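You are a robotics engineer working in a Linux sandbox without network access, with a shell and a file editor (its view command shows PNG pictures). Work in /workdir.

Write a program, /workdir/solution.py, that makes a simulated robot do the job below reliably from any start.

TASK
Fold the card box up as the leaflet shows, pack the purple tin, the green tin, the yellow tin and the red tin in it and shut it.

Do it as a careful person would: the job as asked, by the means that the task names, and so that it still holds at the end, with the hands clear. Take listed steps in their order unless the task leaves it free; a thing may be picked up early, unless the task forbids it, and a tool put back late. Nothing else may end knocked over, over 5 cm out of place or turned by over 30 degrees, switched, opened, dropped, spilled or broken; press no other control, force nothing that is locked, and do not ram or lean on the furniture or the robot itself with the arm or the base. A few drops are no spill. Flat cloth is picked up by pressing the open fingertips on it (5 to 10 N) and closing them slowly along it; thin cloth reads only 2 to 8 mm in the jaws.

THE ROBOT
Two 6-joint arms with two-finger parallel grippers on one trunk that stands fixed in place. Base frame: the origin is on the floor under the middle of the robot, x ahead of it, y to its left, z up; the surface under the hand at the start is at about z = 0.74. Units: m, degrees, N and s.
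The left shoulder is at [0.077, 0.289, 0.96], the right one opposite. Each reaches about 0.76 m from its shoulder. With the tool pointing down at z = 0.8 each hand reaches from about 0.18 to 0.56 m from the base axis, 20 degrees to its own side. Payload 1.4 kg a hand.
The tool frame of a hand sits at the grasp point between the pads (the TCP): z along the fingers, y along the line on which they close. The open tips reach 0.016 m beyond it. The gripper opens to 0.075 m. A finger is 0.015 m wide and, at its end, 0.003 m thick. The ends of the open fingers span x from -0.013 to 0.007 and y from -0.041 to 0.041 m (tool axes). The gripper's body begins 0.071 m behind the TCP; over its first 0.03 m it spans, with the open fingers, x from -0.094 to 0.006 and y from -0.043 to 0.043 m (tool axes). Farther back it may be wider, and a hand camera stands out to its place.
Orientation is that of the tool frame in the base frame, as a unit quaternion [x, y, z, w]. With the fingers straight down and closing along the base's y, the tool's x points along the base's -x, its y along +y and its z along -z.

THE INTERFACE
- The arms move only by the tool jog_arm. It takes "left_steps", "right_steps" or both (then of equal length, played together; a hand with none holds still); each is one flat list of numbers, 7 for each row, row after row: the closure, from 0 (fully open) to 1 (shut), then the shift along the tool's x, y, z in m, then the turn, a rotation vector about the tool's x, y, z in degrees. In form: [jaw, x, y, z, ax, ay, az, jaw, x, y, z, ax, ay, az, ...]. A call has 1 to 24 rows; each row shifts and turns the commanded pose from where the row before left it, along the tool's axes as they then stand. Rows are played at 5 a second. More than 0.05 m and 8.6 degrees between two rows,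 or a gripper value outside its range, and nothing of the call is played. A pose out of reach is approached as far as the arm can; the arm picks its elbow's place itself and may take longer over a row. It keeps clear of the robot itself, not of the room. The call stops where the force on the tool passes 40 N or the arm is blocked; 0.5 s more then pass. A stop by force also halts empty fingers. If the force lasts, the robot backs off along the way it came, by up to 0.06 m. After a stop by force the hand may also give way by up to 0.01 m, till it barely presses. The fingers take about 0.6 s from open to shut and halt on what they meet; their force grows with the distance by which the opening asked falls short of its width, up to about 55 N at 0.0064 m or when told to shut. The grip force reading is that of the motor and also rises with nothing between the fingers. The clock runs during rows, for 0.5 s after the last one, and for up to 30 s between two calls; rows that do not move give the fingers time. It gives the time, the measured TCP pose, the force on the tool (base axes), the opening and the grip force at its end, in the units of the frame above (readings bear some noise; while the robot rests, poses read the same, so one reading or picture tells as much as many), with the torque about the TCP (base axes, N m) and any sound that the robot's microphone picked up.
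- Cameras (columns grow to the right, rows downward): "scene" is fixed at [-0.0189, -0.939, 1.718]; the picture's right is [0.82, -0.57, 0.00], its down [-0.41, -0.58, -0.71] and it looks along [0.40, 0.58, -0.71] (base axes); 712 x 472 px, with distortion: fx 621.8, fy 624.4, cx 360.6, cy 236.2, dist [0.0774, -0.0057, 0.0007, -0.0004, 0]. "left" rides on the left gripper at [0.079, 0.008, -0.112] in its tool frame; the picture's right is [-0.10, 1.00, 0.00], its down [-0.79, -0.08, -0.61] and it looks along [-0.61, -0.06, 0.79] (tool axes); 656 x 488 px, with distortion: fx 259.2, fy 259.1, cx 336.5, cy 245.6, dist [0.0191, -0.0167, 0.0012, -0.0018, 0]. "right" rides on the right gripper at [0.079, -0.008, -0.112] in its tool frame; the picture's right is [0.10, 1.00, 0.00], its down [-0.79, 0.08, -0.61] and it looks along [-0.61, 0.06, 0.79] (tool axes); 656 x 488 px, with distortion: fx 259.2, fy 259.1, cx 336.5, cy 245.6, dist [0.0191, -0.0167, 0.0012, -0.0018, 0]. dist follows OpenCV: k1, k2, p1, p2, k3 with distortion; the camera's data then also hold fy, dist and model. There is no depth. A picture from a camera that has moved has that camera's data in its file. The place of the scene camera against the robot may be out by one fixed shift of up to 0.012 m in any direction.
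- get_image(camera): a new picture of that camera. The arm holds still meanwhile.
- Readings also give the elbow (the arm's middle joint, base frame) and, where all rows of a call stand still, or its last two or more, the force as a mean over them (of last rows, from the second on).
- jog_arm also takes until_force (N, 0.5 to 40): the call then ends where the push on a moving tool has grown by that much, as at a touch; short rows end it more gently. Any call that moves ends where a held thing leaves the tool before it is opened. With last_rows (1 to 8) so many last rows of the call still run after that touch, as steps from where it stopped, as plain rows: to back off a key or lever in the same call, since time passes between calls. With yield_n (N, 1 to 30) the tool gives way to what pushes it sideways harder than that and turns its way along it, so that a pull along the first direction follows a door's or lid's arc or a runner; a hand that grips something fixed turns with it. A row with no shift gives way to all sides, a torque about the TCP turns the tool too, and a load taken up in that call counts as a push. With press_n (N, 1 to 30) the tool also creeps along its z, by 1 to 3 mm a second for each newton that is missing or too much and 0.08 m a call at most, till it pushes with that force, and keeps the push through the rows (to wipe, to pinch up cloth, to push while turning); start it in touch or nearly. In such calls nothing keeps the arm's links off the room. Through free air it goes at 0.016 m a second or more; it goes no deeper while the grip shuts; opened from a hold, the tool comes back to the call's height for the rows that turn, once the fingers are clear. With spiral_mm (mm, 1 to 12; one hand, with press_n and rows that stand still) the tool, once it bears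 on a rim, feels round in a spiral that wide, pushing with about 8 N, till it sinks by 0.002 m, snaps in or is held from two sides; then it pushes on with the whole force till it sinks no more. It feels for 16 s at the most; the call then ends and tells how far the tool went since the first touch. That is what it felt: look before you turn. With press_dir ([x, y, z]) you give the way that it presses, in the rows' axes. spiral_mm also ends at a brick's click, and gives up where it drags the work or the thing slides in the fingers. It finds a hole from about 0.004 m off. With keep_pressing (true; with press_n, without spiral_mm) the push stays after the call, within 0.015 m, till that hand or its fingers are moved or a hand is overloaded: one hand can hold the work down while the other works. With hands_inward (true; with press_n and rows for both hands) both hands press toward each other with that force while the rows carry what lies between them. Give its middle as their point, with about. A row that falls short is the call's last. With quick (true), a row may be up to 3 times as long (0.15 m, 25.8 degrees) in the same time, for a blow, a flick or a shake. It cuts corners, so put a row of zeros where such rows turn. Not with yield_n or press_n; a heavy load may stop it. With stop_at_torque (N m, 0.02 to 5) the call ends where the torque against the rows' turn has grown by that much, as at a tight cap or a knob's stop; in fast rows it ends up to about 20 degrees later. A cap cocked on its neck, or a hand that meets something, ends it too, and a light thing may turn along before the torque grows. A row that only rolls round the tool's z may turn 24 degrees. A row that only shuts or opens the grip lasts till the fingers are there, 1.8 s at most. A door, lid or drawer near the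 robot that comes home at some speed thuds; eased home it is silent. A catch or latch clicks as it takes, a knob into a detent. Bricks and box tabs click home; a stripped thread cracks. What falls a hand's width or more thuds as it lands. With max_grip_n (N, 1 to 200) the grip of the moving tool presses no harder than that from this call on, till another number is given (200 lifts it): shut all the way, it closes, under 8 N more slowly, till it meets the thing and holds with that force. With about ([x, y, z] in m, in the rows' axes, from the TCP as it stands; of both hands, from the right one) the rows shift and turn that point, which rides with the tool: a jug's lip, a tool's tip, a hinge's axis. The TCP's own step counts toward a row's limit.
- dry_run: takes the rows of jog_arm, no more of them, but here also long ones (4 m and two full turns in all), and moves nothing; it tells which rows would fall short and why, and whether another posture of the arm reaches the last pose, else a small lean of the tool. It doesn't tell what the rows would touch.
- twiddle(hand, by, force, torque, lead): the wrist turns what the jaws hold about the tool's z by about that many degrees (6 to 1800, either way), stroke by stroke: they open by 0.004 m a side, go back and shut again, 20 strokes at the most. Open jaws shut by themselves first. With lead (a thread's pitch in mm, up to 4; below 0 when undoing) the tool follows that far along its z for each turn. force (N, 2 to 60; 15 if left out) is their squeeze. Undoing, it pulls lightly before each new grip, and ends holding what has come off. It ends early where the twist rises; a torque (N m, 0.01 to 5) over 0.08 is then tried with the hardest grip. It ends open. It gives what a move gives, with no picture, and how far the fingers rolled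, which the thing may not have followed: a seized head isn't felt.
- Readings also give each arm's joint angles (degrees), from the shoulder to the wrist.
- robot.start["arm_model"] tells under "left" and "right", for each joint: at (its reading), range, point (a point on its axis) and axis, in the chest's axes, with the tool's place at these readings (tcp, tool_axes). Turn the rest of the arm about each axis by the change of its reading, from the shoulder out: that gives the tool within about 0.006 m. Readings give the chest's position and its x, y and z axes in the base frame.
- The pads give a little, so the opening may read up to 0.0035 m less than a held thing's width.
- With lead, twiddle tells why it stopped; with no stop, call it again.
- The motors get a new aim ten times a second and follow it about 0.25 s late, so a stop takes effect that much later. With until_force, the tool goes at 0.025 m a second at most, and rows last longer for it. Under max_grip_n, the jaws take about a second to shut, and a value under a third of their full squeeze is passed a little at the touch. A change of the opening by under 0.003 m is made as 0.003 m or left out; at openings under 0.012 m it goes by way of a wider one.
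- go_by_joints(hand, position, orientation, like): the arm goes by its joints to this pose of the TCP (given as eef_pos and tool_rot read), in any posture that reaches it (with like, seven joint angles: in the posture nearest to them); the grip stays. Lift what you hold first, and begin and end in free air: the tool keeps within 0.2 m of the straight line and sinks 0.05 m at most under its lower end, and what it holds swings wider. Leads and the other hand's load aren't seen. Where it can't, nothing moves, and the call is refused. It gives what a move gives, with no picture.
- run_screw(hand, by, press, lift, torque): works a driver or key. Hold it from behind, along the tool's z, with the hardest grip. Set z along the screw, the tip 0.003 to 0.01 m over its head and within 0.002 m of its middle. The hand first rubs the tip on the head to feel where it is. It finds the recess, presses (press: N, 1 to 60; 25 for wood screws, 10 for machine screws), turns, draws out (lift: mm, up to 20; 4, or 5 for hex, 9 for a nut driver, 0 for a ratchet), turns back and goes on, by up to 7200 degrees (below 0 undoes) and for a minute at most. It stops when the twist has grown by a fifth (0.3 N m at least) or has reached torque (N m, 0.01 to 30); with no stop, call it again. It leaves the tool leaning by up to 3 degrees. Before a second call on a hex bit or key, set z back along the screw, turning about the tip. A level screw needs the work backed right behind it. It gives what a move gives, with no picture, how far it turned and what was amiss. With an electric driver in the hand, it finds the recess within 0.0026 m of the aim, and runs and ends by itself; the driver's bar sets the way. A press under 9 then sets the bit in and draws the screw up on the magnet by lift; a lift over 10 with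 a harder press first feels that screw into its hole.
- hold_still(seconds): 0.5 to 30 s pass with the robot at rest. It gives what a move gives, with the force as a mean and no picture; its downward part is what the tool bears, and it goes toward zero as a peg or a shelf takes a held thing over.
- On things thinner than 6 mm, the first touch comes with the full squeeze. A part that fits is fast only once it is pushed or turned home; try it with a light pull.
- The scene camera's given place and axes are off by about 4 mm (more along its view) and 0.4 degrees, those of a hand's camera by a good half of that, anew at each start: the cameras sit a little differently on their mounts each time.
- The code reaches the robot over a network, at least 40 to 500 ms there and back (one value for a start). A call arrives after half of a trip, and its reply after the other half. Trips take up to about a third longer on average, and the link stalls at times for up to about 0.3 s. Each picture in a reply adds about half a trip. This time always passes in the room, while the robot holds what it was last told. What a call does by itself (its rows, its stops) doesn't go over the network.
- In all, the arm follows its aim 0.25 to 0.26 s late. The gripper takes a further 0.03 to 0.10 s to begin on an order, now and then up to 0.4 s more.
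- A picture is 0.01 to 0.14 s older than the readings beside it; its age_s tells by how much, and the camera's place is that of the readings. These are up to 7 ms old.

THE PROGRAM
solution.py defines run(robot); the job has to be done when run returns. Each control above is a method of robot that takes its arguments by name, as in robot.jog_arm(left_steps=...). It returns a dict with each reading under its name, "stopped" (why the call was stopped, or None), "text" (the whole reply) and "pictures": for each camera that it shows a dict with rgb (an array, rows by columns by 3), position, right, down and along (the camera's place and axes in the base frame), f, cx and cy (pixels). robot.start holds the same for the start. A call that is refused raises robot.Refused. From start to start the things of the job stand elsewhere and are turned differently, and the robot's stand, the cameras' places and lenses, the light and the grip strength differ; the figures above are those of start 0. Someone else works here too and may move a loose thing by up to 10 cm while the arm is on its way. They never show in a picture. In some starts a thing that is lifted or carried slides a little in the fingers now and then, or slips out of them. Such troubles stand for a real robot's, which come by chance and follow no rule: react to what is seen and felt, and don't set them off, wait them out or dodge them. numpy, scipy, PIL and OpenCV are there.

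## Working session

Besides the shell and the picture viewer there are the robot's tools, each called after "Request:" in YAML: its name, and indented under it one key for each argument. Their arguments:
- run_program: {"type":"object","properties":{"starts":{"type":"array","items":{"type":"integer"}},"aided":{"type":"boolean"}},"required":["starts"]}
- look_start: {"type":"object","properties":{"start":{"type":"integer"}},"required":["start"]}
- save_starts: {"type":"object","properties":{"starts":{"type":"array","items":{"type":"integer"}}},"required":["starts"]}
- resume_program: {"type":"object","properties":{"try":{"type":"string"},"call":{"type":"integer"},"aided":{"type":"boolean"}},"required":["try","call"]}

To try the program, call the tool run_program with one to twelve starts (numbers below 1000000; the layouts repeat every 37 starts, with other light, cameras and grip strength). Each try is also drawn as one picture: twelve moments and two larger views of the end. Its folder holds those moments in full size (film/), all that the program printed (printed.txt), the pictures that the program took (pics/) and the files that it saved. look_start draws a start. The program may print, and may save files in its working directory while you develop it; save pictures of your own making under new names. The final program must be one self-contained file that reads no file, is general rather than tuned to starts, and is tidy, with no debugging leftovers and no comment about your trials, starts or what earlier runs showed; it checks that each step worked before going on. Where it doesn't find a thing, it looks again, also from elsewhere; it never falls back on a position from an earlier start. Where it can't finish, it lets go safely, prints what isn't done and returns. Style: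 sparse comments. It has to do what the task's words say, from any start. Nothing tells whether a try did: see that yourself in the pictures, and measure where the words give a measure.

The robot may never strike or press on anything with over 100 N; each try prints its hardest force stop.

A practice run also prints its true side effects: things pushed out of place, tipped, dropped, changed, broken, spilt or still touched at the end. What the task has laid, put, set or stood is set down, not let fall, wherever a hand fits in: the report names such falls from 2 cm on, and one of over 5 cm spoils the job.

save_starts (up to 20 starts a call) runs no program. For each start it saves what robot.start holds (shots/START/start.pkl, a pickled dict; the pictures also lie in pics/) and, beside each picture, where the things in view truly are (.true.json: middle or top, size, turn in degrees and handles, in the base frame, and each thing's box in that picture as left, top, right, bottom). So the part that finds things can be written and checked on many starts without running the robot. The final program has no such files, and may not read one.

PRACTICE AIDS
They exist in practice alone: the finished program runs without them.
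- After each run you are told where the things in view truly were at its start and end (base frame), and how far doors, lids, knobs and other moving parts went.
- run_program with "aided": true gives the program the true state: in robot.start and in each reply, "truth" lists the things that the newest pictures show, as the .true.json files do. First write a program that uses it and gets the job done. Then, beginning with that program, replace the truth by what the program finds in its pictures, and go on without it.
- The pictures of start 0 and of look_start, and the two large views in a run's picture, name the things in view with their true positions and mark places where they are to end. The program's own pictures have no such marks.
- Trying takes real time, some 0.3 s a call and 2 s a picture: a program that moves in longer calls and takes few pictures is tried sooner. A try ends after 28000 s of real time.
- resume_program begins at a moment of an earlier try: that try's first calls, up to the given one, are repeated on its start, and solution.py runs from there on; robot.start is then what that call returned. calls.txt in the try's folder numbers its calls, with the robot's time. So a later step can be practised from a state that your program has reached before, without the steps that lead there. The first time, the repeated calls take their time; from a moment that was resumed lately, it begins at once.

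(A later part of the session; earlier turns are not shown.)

Request:
resume_program:
  try: "027_start1"
  call: 29
  aided: true

```text
start 1: the program ran to its end; ended at 108 s after 30 calls; force stops 1, the hardest at 54 N; side effects: none; picture: runs/034_start1/film.png
truly, at the start (base frame, m): card box middle [0.372, -0.068, 0.741], turned 170.0 degrees; purple tin middle [0.247, 0.244, 0.75], turned 68.0 degrees; card box inside top [0.372, -0.07, 0.743], turned 170.0 degrees; green tin middle [0.344, 0.269, 0.75], turned -8.0 degrees; yellow tin middle [0.422, 0.243, 0.75], turned -84.0 degrees; red tin middle [0.509, 0.229, 0.75], turned -97.0 degrees; card box right side middle [0.262, -0.049, 0.741], turned to 0.0 degrees (shut 90.0, open 0.0); card box right front ear middle [0.281, 0.061, 0.741], turned to -0.0 degrees (shut 90.0, open 0.0); card box front wall middle [0.392, 0.042, 0.741], turned to -0.0 degrees (shut 90.0, open 0.0); card box wall top middle [0.396, 0.071, 0.741], turned to -0.0 degrees (shut 90.0, open 0.0); card box right back ear middle [0.243, -0.16, 0.741], turned to 0.0 degrees (shut 90.0, open 0.0); card box inner wall middle [0.401, 0.099, 0.741], turned to -0.0 degrees (shut 90.0, open 0.0); card box back wall middle [0.353, -0.179, 0.741], turned to -0.0 degrees (shut 90.0, open 0.0); card box left side middle [0.483, -0.087, 0.741], turned to 0.0 degrees (shut 90.0, open 0.0); card box left front ear middle [0.502, 0.023, 0.741], turned to -0.0 degrees (shut 90.0, open 0.0); card box right lid wing middle [0.234, -0.27, 0.741], turned to 0.0 degrees (shut 90.0, open 0.0)
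truly, at the end (base frame, m): card box middle [0.373, -0.069, 0.742], turned 170.0 degrees; purple tin middle [0.247, 0.244, 0.75], turned 68.0 degrees; card box inside top [0.373, -0.071, 0.743], turned 170.0 degrees; green tin middle [0.344, 0.269, 0.75], turned -8.0 degrees; yellow tin middle [0.422, 0.243, 0.75], turned -84.0 degrees; red tin middle [0.509, 0.229, 0.75], turned -97.0 degrees; card box lid flap middle [0.318, -0.386, 0.742], turned to -0.1 degrees (shut 90.0, open 0.0); card box lid middle [0.336, -0.285, 0.742], turned to 0.0 degrees (shut 90.0, open 0.0); card box right lid wing middle [0.235, -0.271, 0.742], turned to 0.0 degrees (shut 90.0, open 0.0); card box left lid wing middle [0.435, -0.306, 0.742], turned to 0.0 degrees (shut 90.0, open 0.0); card box back wall middle [0.354, -0.18, 0.742], turned to -0.0 degrees (shut 90.0, open 0.0); card box right back ear middle [0.244, -0.16, 0.742], turned to 0.0 degrees (shut 90.0, open 0.0); card box left back ear middle [0.464, -0.198, 0.742], turned to -0.0 degrees (shut 90.0, open 0.0); card box right side middle [0.262, -0.05, 0.742], turned to 0.0 degrees (shut 90.0, open 0.0); card box left side middle [0.483, -0.088, 0.742], turned to 0.0 degrees (shut 90.0, open 0.0); card box inner wall middle [0.402, 0.098, 0.742], turned to -0.0 degrees (shut 90.0, open 0.0)
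truly, parts that move: card box right side turns from 90 (shut) to 0 (open) degrees: 0 at the start, 0 to 0 on the way, 0 at the end; card box right front ear turns from 90 (shut) to 0 (open) degrees: -0 at the start, -0 to -0 on the way, -0 at the end; card box front wall turns from 90 (shut) to 0 (open) degrees: -0 at the start, -0 to -0 on the way, -0 at the end; card box wall top turns from 90 (shut) to 0 (open) degrees: -0 at the start, -0 to -0 on the way, -0 at the end; card box right back ear turns from 90 (shut) to 0 (open) degrees: 0 at the start, 0 to 0 on the way, 0 at the end; card box inner wall turns from 90 (shut) to 0 (open) degrees: -0 at the start, -0 to -0 on the way, -0 at the end; card box back wall turns from 90 (shut) to 0 (open) degrees: -0 at the start, -0 to -0 on the way, -0 at the end; card box left side turns from 90 (shut) to 0 (open) degrees: 0 at the start, 0 to 0 on the way, 0 at the end
far wing 1
hover w 75.1 Fz -0 model o[42.6 24.5] i[-33.9  28.5] b -3.0 g 0.3 seen o[41.3 23.8] i[-35.2  27.3] b -2.6 g -0.7 132
down w 74.7 Fz -9 model o[39.3  2.3] i[-36.7   7.9] b -4.2 g 0.2 seen o[38.1  1.7] i[-37.9   6.8] b -3.8 g -0.6 141
press w 74.4 Fz -31 model o[38.6  1.1] i[-37.3   4. ] b -2.1 g 1.0 seen o[38.2  1.6] i[-37.6   3.3] b -1.3 g -0.3 148
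far wing -1
hover w 75.1 Fz 1 model o[43.9 23.4] i[-32.6  27.4] b -3.0 g 0.0 seen o[42.9 21.8] i[-33.6  26. ] b -3.1 g 1.1 97
down w 74.7 Fz -9 model o[39.9  2.4] i[-36.1   7.8] b -4.1 g -0.4 seen o[39.4  1.4] i[-36.7   6.7] b -4.0 g 0.7 84
press w 74.4 Fz -30 model o[39.   0.8] i[-36.8   4.2] b -2.6 g 0.2 seen o[39.4  1.1] i[-36.4   3.9] b -2.1 g 1.2 77
near wing -1
hover w 75.1 Fz -1 model o[47.  25.1] i[-29.5  28.5] b -2.5 g 0.3 seen o[47.5 23.5] i[-29.   27.1] b -2.7 g -0.6 151
down w 75.1 Fz -2 model o[44.2  2.3] i[-32.3   6.2] b -3.0 g -0.0 seen o[45.   0.9] i[-31.5   5. ] b -3.0 g -0.7 144
STOP right right hand out of reach, approached as far as the arm can: row 2 (row 2: the arm would meet the robot's body; short by 0.013 m and 4.0 degrees)
press w 75.1 Fz -15 model o[51.4  0.5] i[-25.2   1.8] b -1.0 g -0.8 seen o[49.8  0.2] i[-26.8   2.1] b -1.5 g -1.3 138
tuck 1
hover w 75.1 Fz -2 model o[43.9 11.6] i[-32.5  17.8] b -4.6 g 4.0 seen o[37.4 10.6] i[-38.8  18.1] b -5.6 g 3.5 109
down w 74.4 Fz -29 model o[43.9  0.9] i[-31.8   6.3] b -4.1 g 4.1 seen o[38.7  0.7] i[-36.9   7.2] b -4.9 g 3.2 87
STOP right stopped in row 3 (right hand): the force on the tool passed its limit at 54 N (the readings are from after the stop); the commanded pose is now the measured one
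press w 74.7 Fz -40 model o[45.3  3.7] i[-30.8   6.7] b -2.2 g 2.8 seen o[39.2 -0.8] i[-36.9   3.6] b -3.3 g 2.5 84
```

```bash
cd /workdir; ls; ls src tmp tools runs | head -120
```

```text
__pycache__
pics
runs
shots
solution.py
src
start0
tmp
tools
runs:
003_start3
004_start1
005_start1
006_start1
007_start1
008_start1
009_start1
010_start1
011_start1
012_start1
013_start1
014_start1
015_start1
016_start1
017_start1
018_start1
019_start1
020_start1
021_start1
022_start1
023_start1
024_start1
025_start1
026_start1
027_start1
028_start1
029_start1
030_start1
031_start1
032_start1
033_start1
034_start1

src:
a_kin.py
b_box.py
c_see.py
d_rig.py
old
x_exp.py

tmp:
a.png
a1.py
a2.py
a3.py
a4.py
e1.py
e10.py
e11.py
e12.py
e2.py
e3.py
e4.py
e5.py
e6.py
e7.py
e8.py
e9.py
fits.pkl
m.png
mock
stroke.py
v1.py

tools:
dev.py
mk.sh
mock.py
montage.py
```

```bash
cd /workdir; cat src/a_kin.py src/b_box.py
```

```text
"""Folds the card box, packs the four tins and shuts the lid. Lengths are in mm, angles in degrees."""
from collections import namedtuple

import cv2
import numpy as np
from scipy.optimize import least_squares
from scipy.spatial.transform import Rotation

HANDS = ('left', 'right')
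OTHER = {'left': 'right', 'right': 'left'}
SIDE = {'left': 1, 'right': -1}
TABLE = 740.0


class Trouble(Exception):
    pass


# Poses are 4 x 4 matrices; most of these functions also take stacks of them.

def sin(a):
    return np.sin(np.radians(a))


def cos(a):
    return np.cos(np.radians(a))


def atan(y, x):
    return np.degrees(np.arctan2(y, x))


def shift(x=0.0, y=0.0, z=0.0):
    p = np.stack(np.broadcast_arrays(x, y, z), -1)
    T = np.tile(np.eye(4), p.shape[:-1] + (1, 1))
    T[..., :3, 3] = p
    return T


def turn(i, j, angle):
    T = np.tile(np.eye(4), np.shape(angle) + (1, 1))
    T[..., i, i] = T[..., j, j] = cos(angle)
    T[..., j, i], T[..., i, j] = sin(angle), -sin(angle)
    return T


def rx(angle):
    return turn(1, 2, angle)


def ry(angle):
    return turn(2, 0, angle)


def rz(angle):
    return turn(0, 1, angle)


inv, norm = np.linalg.inv, np.linalg.norm


def frame(R, p):
    T = shift(*p)
    T[:3, :3] = R
    return T


def twist(v):
    return frame(Rotation.from_rotvec(v[3:], degrees=True).as_matrix(), v[:3])


def untwist(T):
    return np.r_[T[:3, 3], Rotation.from_matrix(T[:3, :3]).as_rotvec(degrees=True)]


def apply(T, points):
    points = np.asarray(points, float)
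    out = np.atleast_2d(points) @ np.swapaxes(T[..., :3, :3], -1, -2) + T[..., None, :3, 3]
    return out[..., 0, :] if points.ndim == 1 else out


def flatten(T):
    return shift(T[0, 3], T[1, 3], TABLE) @ rz(atan(T[1, 0], T[0, 0]))


def grid(*axes):
    """All combinations of the values, one column for each axis."""
    return [a.reshape(-1, 1) for a in np.meshgrid(*axes, indexing='ij')]


DOWN = ry(180)


def ori(roll=0, tilt=0, toward=0):
    """Fingers down, rolled about the vertical, then the tips leaned by tilt toward a heading."""
    return rz(toward) @ ry(-tilt) @ rz(roll - toward) @ DOWN


# The arms. Joint angles are in the right arm's sense for both.

UPPER, FORE, FORE_BEND, WRIST = 264.0, np.hypot(245, 60), atan(60, 245), 74.0
TOOL = ry(90) @ shift(43.9, 0, 166.3)
LOWEST = np.array([-148, -88, 2, -88, -88, -118])
HIGHEST = np.array([148, 118, 175, 88, 88, 118])
STIFFNESS = np.array([5760.0, 6110, 4890, 244, 244, 192])
STICTION = np.array([0.08, 0.2, 0.1, 0.4, 0.42, 0.5])
FLEX = np.array([0.25, 0.38, 0.38, 0.18, 0.18, 0.05])
GAPE = 75.0
TIP = np.array([0, 0, 16.0])


def shoulder(hand):
    return shift(60, 300 * SIDE[hand], 960)


def chain(hand, q):
    """The frame of each joint, and the tool's."""
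    q = np.moveaxis(q, -1, 0)
    frames = [shoulder(hand) @ rz(q[0])]
    for link in (shift(20) @ ry(q[1]), shift(z=UPPER) @ ry(q[2]), shift(-60, 0, 245) @ ry(q[3] - 90),
                 shift(WRIST) @ rz(-q[4]), rx(q[5]), TOOL):
        frames.append(frames[-1] @ link)
    return frames


def fk(hand, q):
    return chain(hand, q)[-1]


def ik(hand, T):
    """Joint angles for a tool pose, and how far the wrist is within full stretch."""
    hub = inv(shoulder(hand)) @ T @ inv(TOOL)
    x, y, z = np.moveaxis(hub[..., :3, 3], -1, 0)
    yaw = atan(y, x)
    M = rz(-yaw) @ hub
    pitch = (atan(-M[..., 2, 0], M[..., 0, 0]) + 90) % 360 - 90
    swing = -np.degrees(np.arcsin(np.clip(M[..., 1, 0], -1, 1)))
    M = rz(swing) @ ry(-pitch) @ M
    r, z = np.hypot(x, y) - 20 - WRIST * cos(pitch), z + WRIST * sin(pitch)
    bend = np.degrees(np.arccos(np.clip((r * r + z * z - UPPER ** 2 - FORE ** 2) / (2 * UPPER * FORE), -1, 1)))
    lift, elbow = atan(r, z) - atan(FORE * sin(bend), UPPER + FORE * cos(bend)), bend + FORE_BEND
    q = np.stack([yaw, lift, elbow, pitch + 90 - lift - elbow, swing, atan(M[..., 2, 1], M[..., 1, 1])], -1)
    return q, UPPER + FORE - np.hypot(r, z)


def compliance(hand, q, point):
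    """How far each joint yields for each newton along x, y and z at a point of the tool."""
    frames = chain(hand, q)
    place = (frames[-1] @ shift(*np.moveaxis(point, -1, 0)))[..., :3, 3]
    levers = [sign * np.cross(F[..., :3, axis], place - F[..., :3, 3])
              for F, axis, sign in zip(frames, (2, 1, 1, 1, 2, 0), (1, 1, 1, 1, -1, 1))]
    return np.stack(levers, -2) / STIFFNESS[:, None]


def tool_pose(reply, hand):
    return frame(Rotation.from_quat(reply[hand + '_tool_rot']).as_matrix(), np.multiply(reply[hand + '_eef_pos'], 1000))


def camera_pose(picture):
    u, _, v = np.linalg.svd(np.array([picture['right'], picture['down'], picture['along']], float).T)
    return frame(u @ v, np.multiply(picture['position'], 1000))


# A hand as balls: x, y, z, radius, and with which finger (-1, 0, 1) the ball moves.
FINGER = [(14, 1.8, (5, -1, -6)), (8, 2.5, (4.5, -4, -12)), (0, 3.2, (4, -7, -18)), (-9, 4.5, (2.5, -12, -26)),
          (-20, 6, (1, -12, -24, -36)), (-33, 8.5, (-1.5, -18, -34, -50)), (-52, 12, (-5, -28, -51, -74))]
BALLS = np.array([(x, s * r, z, r, s) for z, r, xs in FINGER for x in xs for s in (-1, 1)]
                 + [(x, y, -72, 14, 0) for x in (-7, -44, -81) for y in (-30, 0, 30)]
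                 + [(-44, 0, z, 31, 0) for z in (-105, -135, -166)] + [(79, 0, -125, 22, 0), (35, 0, -115, 18, 0)])
RADII = np.r_[BALLS[:, 3], [42] * 3, [40] * 7]
FROM_TIP = np.r_[norm(BALLS[:, [0, 2]] - TIP[[0, 2]], axis=1), [200] * 10]
ON_FINGER = np.r_[BALLS[:, 4] != 0, [False] * 10]


def balls(hand, q, width):
    frames = chain(hand, q)
    tool = frames[-1]
    spread = (np.asarray(width)[..., None] / 2 * BALLS[:, 4])[..., None] * tool[..., None, :3, 1]
    wrist = apply(frames[3], [(WRIST, 0, 50), (35, 0, 50), (0, 0, 0)])
    fore = apply(frames[2], [(-60, 0, z) for z in (200, 150, 100, 50)] + [(0, 0, 0)])
    upper = apply(frames[1], [(0, 0, 200), (0, 0, 130)])
    return np.concatenate([apply(tool, BALLS[:, :3]) + spread, wrist, fore, upper], -2)


# The blank lying flat: origin under the middle of the base, y toward the front wall, card from z = 0 to 3.

Panel = namedtuple('Panel', 'parent hinge heading outline')
CARD, WALL, TIN_RADIUS, TIN_HEIGHT = 3.0, 86.5, 27.5, 20.0


def mirrored(half):
    return half + [(-x, y) for x, y in reversed(half)]


def blank():
    panels = {
        'base': Panel(None, (0, 0), 0, mirrored([(86.5, -86.5), (86.5, 86.5)])),
        'front': Panel('base', (0, 86.5), 90, mirrored([(88, 86.5), (88, 137.5)])),
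        'top': Panel('front', (0, 137.5), 90, mirrored([(83, 137.5), (83, 144.4)])),
        'inner': Panel('top', (0, 144.4), 90, mirrored([(82, 144.4), (80.5, 194.5)])),
        'back': Panel('base', (0, -86.5), -90, mirrored([(88, -137.7), (88, -86.5)])),
        'lid': Panel('back', (0, -137.7), -90, mirrored([(81.7, -301), (81.7, -137.7)])),
        'tuck': Panel('lid', (0, -301), -90, mirrored([(65, -344.5), (76, -301)]))}
    ear = [(89.5, 83.2), (135.7, 83.2), (135.7, 124), (125.5, 143.4), (89.5, 143.4)]
    wing = [(81.7, -294.5), (124.3, -279.5), (124.3, -191), (120, -183), (113, -170), (104, -159), (93, -149), (81.7, -144)]
    for s, end in ((-1, 'near '), (1, 'far ')):
        heading = 90 - 90 * s
        for name, parent, hinge, out, outline in (
                ('side', 'base', (86.5, 0), heading, [(86.5, -83.5), (137.7, -83.5), (137.7, 83.5), (86.5, 83.5)]),
                ('front ear', end + 'side', (112.6, 83.2), 90, ear),
                ('back ear', end + 'side', (112.6, -83.2), -90, [(x, -y) for x, y in reversed(ear)]),
                ('wing', 'lid', (81.7, -235), heading, wing)):
            panels[end + name] = Panel(parent, (s * hinge[0], hinge[1]), out, [(s * x, y) for x, y in outline[::s]])
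    return panels


PANELS = blank()
CREASES = {name: shift(*p.hinge, CARD / 2) @ rz(p.heading) for name, p in PANELS.items()}
LENGTHS = {name: apply(inv(CREASES[name]), np.c_[p.outline, np.zeros(len(p.outline))])[:, 0].max() for name, p in PANELS.items()}
Solid = namedtuple('Solid', 'pose half rounding')


class Box:
    def __init__(self, pose, angles=None):
        self.pose = pose
        self.angles = {name: 0.0 for name in PANELS} | (angles or {})

    def but(self, angles):
        return Box(self.pose, self.angles | angles)

    def panel(self, name):
        """Takes a panel's points from the flat blank to where they are now."""
        if name is None:
            return self.pose
        return self.crease(name) @ ry(-np.asarray(self.angles[name])) @ inv(CREASES[name])

    def crease(self, name):
        """On the crease: x outward in the plane of the panel it hangs on, z to the side that it folds to."""
        return self.panel(PANELS[name].parent) @ CREASES[name]

    def solids(self):
        out = {}
        for name, panel in PANELS.items():
            low, high = np.min(panel.outline, 0), np.max(panel.outline, 0)
            out[name] = Solid(self.panel(name) @ shift(*(low + high) / 2, CARD / 2), np.r_[high - low, CARD] / 2, 0)
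        return out


def distance(solid, points):
    d = np.abs(apply(inv(solid.pose), points)) - solid.half
    across = np.hypot(np.maximum(d[..., 0], 0), np.maximum(d[..., 1], 0)) - solid.rounding
    return np.hypot(np.maximum(across, 0), np.maximum(d[..., 2], 0)) + np.minimum(np.maximum(across, d[..., 2]), 0)


def tin_solid(place):
    return Solid(shift(*place[:2], place[2] + TIN_HEIGHT / 2), np.array([0, 0, TIN_HEIGHT / 2]), TIN_RADIUS)


FIXTURES = {'table': Solid(shift(400, 0, TABLE - 100), np.array([2000, 2000, 100]), 0),
            'board': Solid(shift(0, 0, 858), np.array([165, 480, 40]), 0)}
```

```bash
cd /workdir; cat src/c_see.py src/d_rig.py src/x_exp.py
```

```text
HALF_OUTLINE = [(0, 194.5), (31, 194.5), (32, 197.3), (63, 197.3), (64, 194.5), (80.5, 194.5), (83, 139), (88, 139), None,
                (89.5, 143.4), (125.5, 143.4), (135.7, 124), (135.7, 83.8), (137.7, 83.8), (137.7, -83.8), (135.7, -83.8),
                (135.7, -124), (125.5, -143.4), (89.5, -143.4), None, (83, -144.5), (93, -149), (104, -159), (113, -170),
                (120, -183), (124.3, -191), (124.3, -279.5), (83, -294), None, (76, -302), (65, -344.5), (0, -344.5)]

def samples(line, step=4.0):
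    P, N = [], []
    for a, b in zip(line[:-1], line[1:]):
        if a is None or b is None: continue
        a, b = np.array(a, float), np.array(b, float); L = np.linalg.norm(b - a)
        n = int(L / step)
        for i in range(n):
            p = a + (b - a) * (i + 0.5) / n; t = (b - a) / L
            for m in (1, -1):
                P.append([m * p[0], p[1], 3.0]); N.append([-m * t[1], t[0], 0])
    return np.array(P), np.array(N)
RIM, RIM_N = samples(HALF_OUTLINE)

def project(p, X):
    z = np.maximum(X[..., 2], 1)
    x, y = X[..., 0] / z, X[..., 1] / z
    k1, k2, p1, p2, k3 = p['dist']
    r2 = np.minimum(x * x + y * y, 3.0)
    g = 1 + r2 * (k1 + r2 * (k2 + r2 * k3))
    u = x * g + 2 * p1 * x * y + p2 * (r2 + 2 * x * x)
    v = y * g + p1 * (r2 + 2 * y * y) + 2 * p2 * x * y
    return np.stack([p['f'] * u + p['cx'], p['fy'] * v + p['cy']], -1)

def sample(im, uv):
    uv = uv.astype(np.float32)
    s = uv.shape[:-1]
    uv = uv.reshape(s[0], -1, 2)
    return cv2.remap(im, uv[..., 0], uv[..., 1], cv2.INTER_LINEAR, borderMode=cv2.BORDER_CONSTANT, borderValue=np.nan).reshape(s)

def fit_flat(p, V, mask=None, ranges=(30, 20, 12, 8, 5, 3, 3)):
    rgb = p['rgb'].astype(np.float32)
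    sm = cv2.GaussianBlur(rgb, (0, 0), 0.8)
    F = np.log(sm[..., 0] + 8) - np.log(sm[..., 2] + 8)
    g = project(p, apply(V, np.array([[x, y, 3] for x in np.linspace(-80, 80, 9) for y in np.linspace(-280, 160, 20)])))
    lum = sm.sum(2)
    f = sample(F, g); l = sample(lum, g); ok = np.isfinite(f) & (l > 0.6 * np.nanpercentile(l, 80))
    card = np.median(f[ok])
    Cs = np.exp(-((F - card) / 0.22) ** 2).astype(np.float32)
    dark = cv2.dilate((lum < 0.42 * np.median(l[ok])).astype(np.uint8), np.ones((1, 1)))
    dark = cv2.dilate(cv2.morphologyEx(dark, cv2.MORPH_OPEN, np.ones((7, 7))), np.ones((7, 7)))
    if mask is not None: dark |= mask
    Cs[dark > 0] = np.nan
    rel = sm[..., 0] - sm[..., 2] * np.exp(card - 0.5)
    rel = (rel / np.median(sample(rel, g)[ok])).astype(np.float32); rel[dark > 0] = np.nan
    V0 = V.copy()
    for R in ranges:
        X = apply(V, RIM); uv = project(p, X)
        t = project(p, apply(V, RIM + np.cross(RIM_N, [0, 0, 1]))) - uv
        n = np.c_[t[:, 1], -t[:, 0]]; n /= np.linalg.norm(n, axis=1)[:, None] + 1e-9
        n *= np.sign(((project(p, apply(V, RIM + RIM_N)) - uv) * n).sum(1))[:, None]
        w = 4 if R > 3 else 2
        s = np.arange(-R - w, R + w + .1, 0.5)
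        prof = sample(Cs if R > 3 else rel, uv[:, None] + n[:, None] * s[None, :, None])
        k = 2 * w
        step = sum(prof[:, k - i:len(s) - k - i] - prof[:, k + i:len(s) - k + i] for i in range(1, k + 1)) / k
        step = np.nan_to_num(step, nan=-1)
        j = step.argmax(1); best = step.max(1); d = s[k:-k][j]
        good = (best > 0.35) & (X[:, 2] > 30) & (j > 0) & (j < step.shape[1] - 1)
        if good.sum() < 20: return None
        target = uv + n * d[:, None]
        for it in range(4):
            X = apply(V, RIM); uv = project(p, X)
            r = ((target - uv) * n).sum(1)
            J = np.stack([((project(p, apply(twist(e * 1e-2), X)) - uv) * n).sum(1) / 1e-2 for e in np.eye(6)], 1)
            W = good / (1 + (r / max(0.7, R / 5)) ** 2) ** 2
            e0 = untwist(V @ inv(V0))
            pr = np.array([1 / 15] * 3 + [1 / 4] * 3) ** 2 * max(1, R / 3) ** 2
            H = J.T @ (J * W[:, None]) + np.diag(pr)
            V = twist(np.linalg.solve(H, J.T @ (W * r) - pr * e0)) @ V
    inl = good & (abs(r) < 1.5)
    return V, inl.sum(), np.sqrt(np.mean(r[inl] ** 2)), np.linalg.inv(H)


# Spread of what is calibrated: joint offsets, the camera's mount, the arm's foot.
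CAL_SPREAD = np.r_[[3.5] * 6, [1.5] * 3, [0.23] * 3, [4] * 3, [0.57] * 3]
Step = namedtuple('Step', 'pose width force point', defaults=(None, np.zeros(3), TIP))


class Arm:
    """One arm's readings, and the model that turns them into true poses."""

    def __init__(self, hand, reply):
        self.hand, self.cal = hand, np.zeros(18)
        self.sag, self.way = np.zeros(6), np.zeros(6)
        self.read(reply)
        self.resync()
        self.gape = GAPE
        self.mount = inv(self.command) @ camera_pose(reply['pictures'][hand])

    def read(self, reply):
        self.q = ik(self.hand, tool_pose(reply, self.hand))[0]
        self.force = -np.array(reply.get(self.hand + '_mean force', reply[self.hand + '_wrist_force']))
        self.width = reply[self.hand + '_grip_width'] * 1000
        self.squeeze = reply[self.hand + '_gripper_force']

    def resync(self):
        self.command, self.aim = fk(self.hand, self.q), self.q - self.sag

    def foot(self, cal):
        return shoulder(self.hand) @ twist(cal[12:]) @ inv(shoulder(self.hand))

    def true(self, q, cal=None):
        cal = self.cal if cal is None else cal
        return self.foot(cal) @ fk(self.hand, q + cal[:6])

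    def camera(self, q, cal=None):
        cal = self.cal if cal is None else cal
        return self.true(q, cal) @ self.mount @ twist(cal[6:12])

    def solve(self, T):
        q, slack = ik(self.hand, inv(self.foot(self.cal)) @ T)
        return q - self.cal[:6], slack

    def balls(self, q, width):
        return apply(self.foot(self.cal), balls(self.hand, q + self.cal[:6], width))

    @property
    def strain(self):
        return ik(self.hand, self.command)[0] - self.sag - self.q

    @property
    def links(self):
        """Joint angles with the flex that lies beyond the encoders."""
        return self.q - FLEX * (self.strain - np.clip(self.strain, -STICTION, STICTION))

    @property
    def pose(self):
        return self.true(self.links)

    @property
    def goal(self):
        return self.true(self.aim)

    def felt(self, point=TIP):
        """Force that the hand exerts at a point of the tool, from how far the joints lag."""
        weight = 1 / (STICTION + 0.1)
        return np.linalg.lstsq(compliance(self.hand, self.q, point) * weight[:, None], self.strain * weight, rcond=None)[0]

    def loaded(self, q, force, point):
        """The joint command under which the arm stands at q and exerts the force."""
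        return q + self.sag + (1 + FLEX) * (compliance(self.hand, q, point) @ np.asarray(force, float)[..., None])[..., 0]

    def rows(self, step):
        q = self.solve(step.pose)[0]
        self.way = np.clip(self.way + (q - self.aim) / (0.5 * STICTION), -1, 1)
        self.aim, self.gape = q, self.gape if step.width is None else float(np.clip(step.width, 0, GAPE))
        target = fk(self.hand, self.loaded(q, step.force, step.point) + 0.7 * self.way * STICTION)
        change = untwist(inv(self.command) @ target)
        rows = []
        for left in range(1 + int(max(norm(change[:3]) / 45, norm(change[3:]) / 8.4)), 0, -1):
            change = untwist(inv(self.command) @ target) / left
            self.command = self.command @ twist(change)
            rows.append([1 - self.gape / GAPE, *change[:3] / 1000, *change[3:]])
        return rows


def between(A, B, pace=25.0, point=TIP):
    """Poses that take a point of the tool along a straight line from A to B."""
    change = untwist(inv(A @ shift(*point)) @ B @ shift(*point))
    count = 1 + int(max(norm(change[:3]) / pace, norm(change[3:]) / 7))
    return [A @ shift(*point) @ twist(change * (i + 1) / count) @ shift(*-point) for i in range(count)]


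class Rig:
    """Both arms, what stands around them, and moves that keep clear of it."""

    def __init__(self, robot):
        self.robot = robot
        self.arms = {hand: Arm(hand, robot.start) for hand in HANDS}
        self.box, self.tins, self.fixtures = None, {}, dict(FIXTURES)
        self.views, self.heard = [], ''
        self.calls = 0

    def call(self, name, **args):
        self.calls += 1
        reply = getattr(self.robot, name)(**args)
        if 'left_eef_pos' in reply:
            for arm in self.arms.values():
                arm.read(reply)
        return reply

    def picture(self, camera):
        reply = self.call('get_image', camera=camera)
        self.note(reply)
        return reply['pictures'][camera]

    def play(self, hand, steps, **options):
        arm = self.arms[hand]
        rows = [row for step in steps for row in arm.rows(step)]
        for i in range(0, len(rows), 24):
            reply = self.call('jog_arm', **{hand + '_steps': np.ravel(rows[i:i + 24]).tolist()}, **options)
            self.text = reply['text']
            if reply['stopped'] or 'out of reach' in reply['text']:
                print('STOP', hand, reply['stopped'] or [l for l in self.text.split('\n') if 'out of reach' in l][0])
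                arm.resync()
                return False
        return True

    def move(self, hand, pose, width=None, force=np.zeros(3), point=TIP, pace=25.0, rest=1, **options):
        poses = between(self.arms[hand].goal, pose, pace, point)
        return self.play(hand, [Step(T, width, force, point) for T in poses + [pose] * rest], **options)

    def rate(self, hand, poses, width, force=None, point=TIP, box=None, touch=()):
        """For each row of poses: 1 or more if all are in easy reach and well clear, below 0 if not possible."""
        arm = self.arms[hand]
        q, slack = arm.solve(poses)
        pushed = q if force is None else arm.loaded(q, force, point)
        room = np.minimum(np.minimum(q, pushed) - LOWEST, HIGHEST - np.maximum(q, pushed)).min(-1)
        bend = np.minimum(q, pushed)[..., 2] - FORE_BEND
        score = np.minimum(np.minimum(room / 8, np.minimum(slack, bend - 12) / 10), 1.5).min(-1)
        live = score > 0
        if live.any():
            width = np.broadcast_to(width, slack.shape)[live]
            score[live] = np.minimum(score[live], self.clearance(hand, q[live], width, box, touch).min(-1))
        return score

    def clearance(self, hand, q, width, box=None, touch=()):
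        centres = self.arms[hand].balls(q, width)
        need = np.minimum(0.2 * FROM_TIP, 20)
        solids = self.fixtures | {name: tin_solid(place) for name, place in self.tins.items()} | (box or self.box).solids()
        score = np.full(q.shape[:-1], 1.5)
        for name, solid in solids.items():
            gap = distance(solid, centres) - RADII
            if name in touch:
                gap = np.where(ON_FINGER, np.inf, gap / need)
            elif name == 'table':
                gap = np.where(FROM_TIP > 15, gap / need, np.inf)
            else:
                gap = gap / (need + 4)
            score = np.minimum(score, gap.min(-1))
        other = self.arms[OTHER[hand]]
        coarse = RADII > 4
        mine, theirs = centres[..., coarse, :], other.balls(other.links, other.width)[coarse]
        for centre, radius in zip(theirs, RADII[coarse]):
            score = np.minimum(score, (norm(mine - centre, axis=-1) - RADII[coarse] - radius - 12).min(-1) / 20)
        return score

    def choose(self, hand, poses, width, cost, what, **conditions):
        score = self.rate(hand, poses, width, **conditions)
        best = np.argmax(np.minimum(score, 1) + 0.2 * score - np.ravel(cost))
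        if what != 'move' or score[best] < 0.8: print('  plan', what, hand, 'score %.2f of %.2f' % (score[best], score.max()))
        if score[best] < 0.1:
            raise Trouble(f'found no way for the {hand} hand to {what}')
        return best

    def go(self, hand, pose, width=None):
        """Goes through free air, by way of raised or withdrawn poses where the straight way is not clear."""
        arm = self.arms[hand]
        width = arm.gape if width is None else width
        rise, fall, aside, back = grid([0, 40, 90, 150], [0, 40, 90, 150], [0, 90 * SIDE[hand]], [0, -50, 50])
        vias = [shift(back * (h > 0), aside * (h > 0), h) @ T for T, h in ((arm.goal, rise), (pose, fall))]
        knots = [np.broadcast_to(q, (len(rise), 1, 6)) for q in
                 (arm.aim, arm.solve(vias[0])[0], arm.solve(vias[1])[0], arm.solve(pose)[0])]
        legs = [a + (b - a) * np.linspace(0, 1, n + 1)[1:, None] for a, b, n in zip(knots, knots[1:], (4, 10, 4))]
        path = np.clip(np.concatenate(legs, 1), LOWEST + 9, HIGHEST - 9)[:, :-1]
        cost = (rise + fall + abs(aside) + abs(back)) / 1500
        best = self.choose(hand, arm.true(path), max(width, arm.width), cost, 'move')
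        knots = np.vstack([arm.aim, path[best, [3, 13]], knots[3][0]])
        poses = []
        for a, b in zip(knots, knots[1:]):
            count = len(between(arm.true(a), arm.true(b), 35)) if norm(b - a) > 0.5 else 0
            poses += [arm.true(a + (b - a) * (i + 1) / count) for i in range(count)]
        if not self.play(hand, [Step(T, width) for T in poses + [pose] * 2]):
            raise Trouble(f'the {hand} arm was stopped on its way')
        arm.sag += 0.5 * np.clip(arm.aim - arm.q, -2, 2)

    def survey(self, hand):
        arm, pic = self.arms[hand], self.picture(hand)
        fit = fit_flat(pic, inv(arm.camera(arm.q)) @ self.box.pose)
        if fit and fit[1] > 60:
            self.views.append((hand, arm.q.copy(), fit[0], fit[3]))
            self.adjust()
        return fit

    def adjust(self):
        weights = [np.linalg.cholesky(inv(v[3] + np.diag([1.0] * 3 + [0.17 ** 2] * 3))).T for v in self.views]

        def residual(z):
            cal = dict(zip(HANDS, z[:36].reshape(2, 18)))
            out = [z[:36] / np.tile(CAL_SPREAD, 2)]
            for (hand, q, V, _), W in zip(self.views, weights):
                out.append(W @ untwist(inv(self.arms[hand].camera(q, cal[hand])) @ shift(z[36], z[37], TABLE) @ rz(z[38]) @ inv(V)))
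            return np.concatenate(out)

        B = self.box.pose
        guess = np.concatenate([self.arms[h].cal for h in HANDS] + [[B[0, 3], B[1, 3], atan(B[1, 0], B[0, 0])]])
        z = least_squares(residual, guess, loss='soft_l1', f_scale=2.0, x_scale=np.r_[CAL_SPREAD, CAL_SPREAD, 5, 5, 1], max_nfev=8).x
        for hand, cal in zip(HANDS, z[:36].reshape(2, 18)):
            self.arms[hand].cal = cal
        self.box.pose = shift(z[36], z[37], TABLE) @ rz(z[38])


import pickle, os, time
NAMES = {'card box ' + k: v for k, v in {'front wall': 'front', 'wall top': 'top', 'inner wall': 'inner', 'back wall': 'back', 'lid': 'lid', 'tuck flap': 'tuck'}.items()}
for _a, _b in (('right', 'near'), ('left', 'far')):
    for _c, _d in (('side', 'side'), ('front ear', 'front ear'), ('back ear', 'back ear'), ('lid wing', 'wing')):
        NAMES[f'card box {_a} {_c}'] = f'{_b} {_d}'
def _note(g, reply):
    g.truth = reply.get('truth') or []
    if not hasattr(g, 'ta'): g.ta = {}; g.tbox = None; g.ttins = {}
    g.fresh = set()
    for t in g.truth:
        n = t['name']
        if 'now' in t:
            k = NAMES.get(n, 'tuck' if 'flap' in n else n); g.ta[k] = t['now']; g.fresh.add(k)
        elif n.endswith(' tin'): g.ttins[n] = np.array(t['centre']) * 1000 - [0, 0, 10]
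        elif n == 'card box':
            c = np.array(t['centre']) * 1000; yaw = t['yaw'] - 180; num = den = 0
            for u in g.truth:
                k = NAMES.get(u['name'])
                if k in PANELS and PANELS[k].parent == 'base':
                    m = PANELS[k].hinge; d = np.array(u['pivot'][:2]) * 1000 - c[:2]
                    num += m[0] * d[1] - m[1] * d[0]; den += m[0] * d[0] + m[1] * d[1]
            if den > 10000 and t['tilt'] < 3: yaw = (atan(num, den) + ((yaw + 180) % 360 - 180)) / 2
            g.tbox = shift(c[0], c[1], TABLE) @ rz(yaw); g.ttilt = t['tilt']; g.tz = c[2]
Rig.note = _note
def state(g):
    D = inv(g.box.pose) @ g.gauge @ g.tbox
    return 'box d(%.0f %.0f %.1f) t%s ' % (D[0, 3], D[1, 3], atan(D[1, 0], D[0, 0]), g.ttilt) + ' '.join(
        '%s%s%.0f' % (''.join(w[0] for w in k.split()) if ' ' in k else k, '=' if k in g.fresh else '~', v) for k, v in g.ta.items() if abs(v) > 0.7)
def cheat(g, cam='scene'):
    g.picture(cam); s = state(g)
    g.box = Box(flatten(g.gauge @ g.tbox), {k: v for k, v in g.ta.items() if k in PANELS})
    g.tins = {k: apply(g.gauge, v) for k, v in g.ttins.items()}
    return s
def checkpoint(g, name):
    d = {k: v for k, v in g.__dict__.items() if k != 'robot'}
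    d.update(arms={h: a.__dict__ for h, a in g.arms.items()}, box=g.box.__dict__, fixtures={k: tuple(v) for k, v in g.fixtures.items()})
    pickle.dump(d, open(name + '.pkl', 'wb')); print('checkpoint', name, 'call', g.calls)
def restore(robot, path, cls=None):
    d = pickle.load(open('/workdir/runs/' + path, 'rb')); cls = cls or Rig
    g = cls.__new__(cls); g.__dict__.update(d); g.robot = robot
    for h in HANDS:
        a = Arm.__new__(Arm); a.__dict__.update(d['arms'][h]); g.arms[h] = a
    g.box = Box(**d['box']); g.fixtures = {k: Solid(*v) for k, v in d['fixtures'].items()}
    return g
def leaflet(x, y, yaw=-3):
    return Solid(shift(x, y, TABLE) @ rz(yaw) @ ry(20) @ shift(40, 0, 140), np.array([40, 210, 141]), 0)
def park(g, h):
    g.go(h, shift(280, 330 * SIDE[h], 960) @ DOWN)
def begin(robot, cls=None):
    g = (cls or Rig)(robot); g.note(robot.start); g.gauge = np.eye(4); g.box = Box(g.tbox); cheat(g)
    g.fixtures['leaflet'] = leaflet(g.box.pose[0, 3] + 175, g.box.pose[1, 3])
    for h in ('right', 'left'):
        park(g, OTHER[h]); s = -SIDE[h]
        for p, R in (([0, -20 * s, 170], ori(0, 10, 30 * s)), ([0, -20 * s, 120], ori(70 * s, 25, 70 * s)), ([-20, -30 * s, 60], ori(100 * s, 10, 0)),
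                     ([0, -10 * s, 70], ori(40 * s, 35, 90 * s)), ([20, -40 * s, 140], ori(-10 * s, 25, 0)), ([10, -60 * s, 60], ori(-50 * s, 15, 60 * s))):
            g.go(h, g.box.pose @ shift(*p) @ R @ shift(*-TIP)); f = g.survey(h)
    g.gauge = g.box.pose @ inv(g.tbox)
    print('gauge', untwist(inv(g.tbox) @ g.box.pose).round(1), [a.cal[:6].round(1) for a in g.arms.values()], [a.sag.round(2) for a in g.arms.values()])
    return g
def local(g, h):
    a = g.arms[h]; f = fit_flat(g.picture(h), inv(a.camera(a.links)) @ g.box.pose)
    return (a.camera(a.links) @ f[0], f[1]) if f else (None, 0)
```

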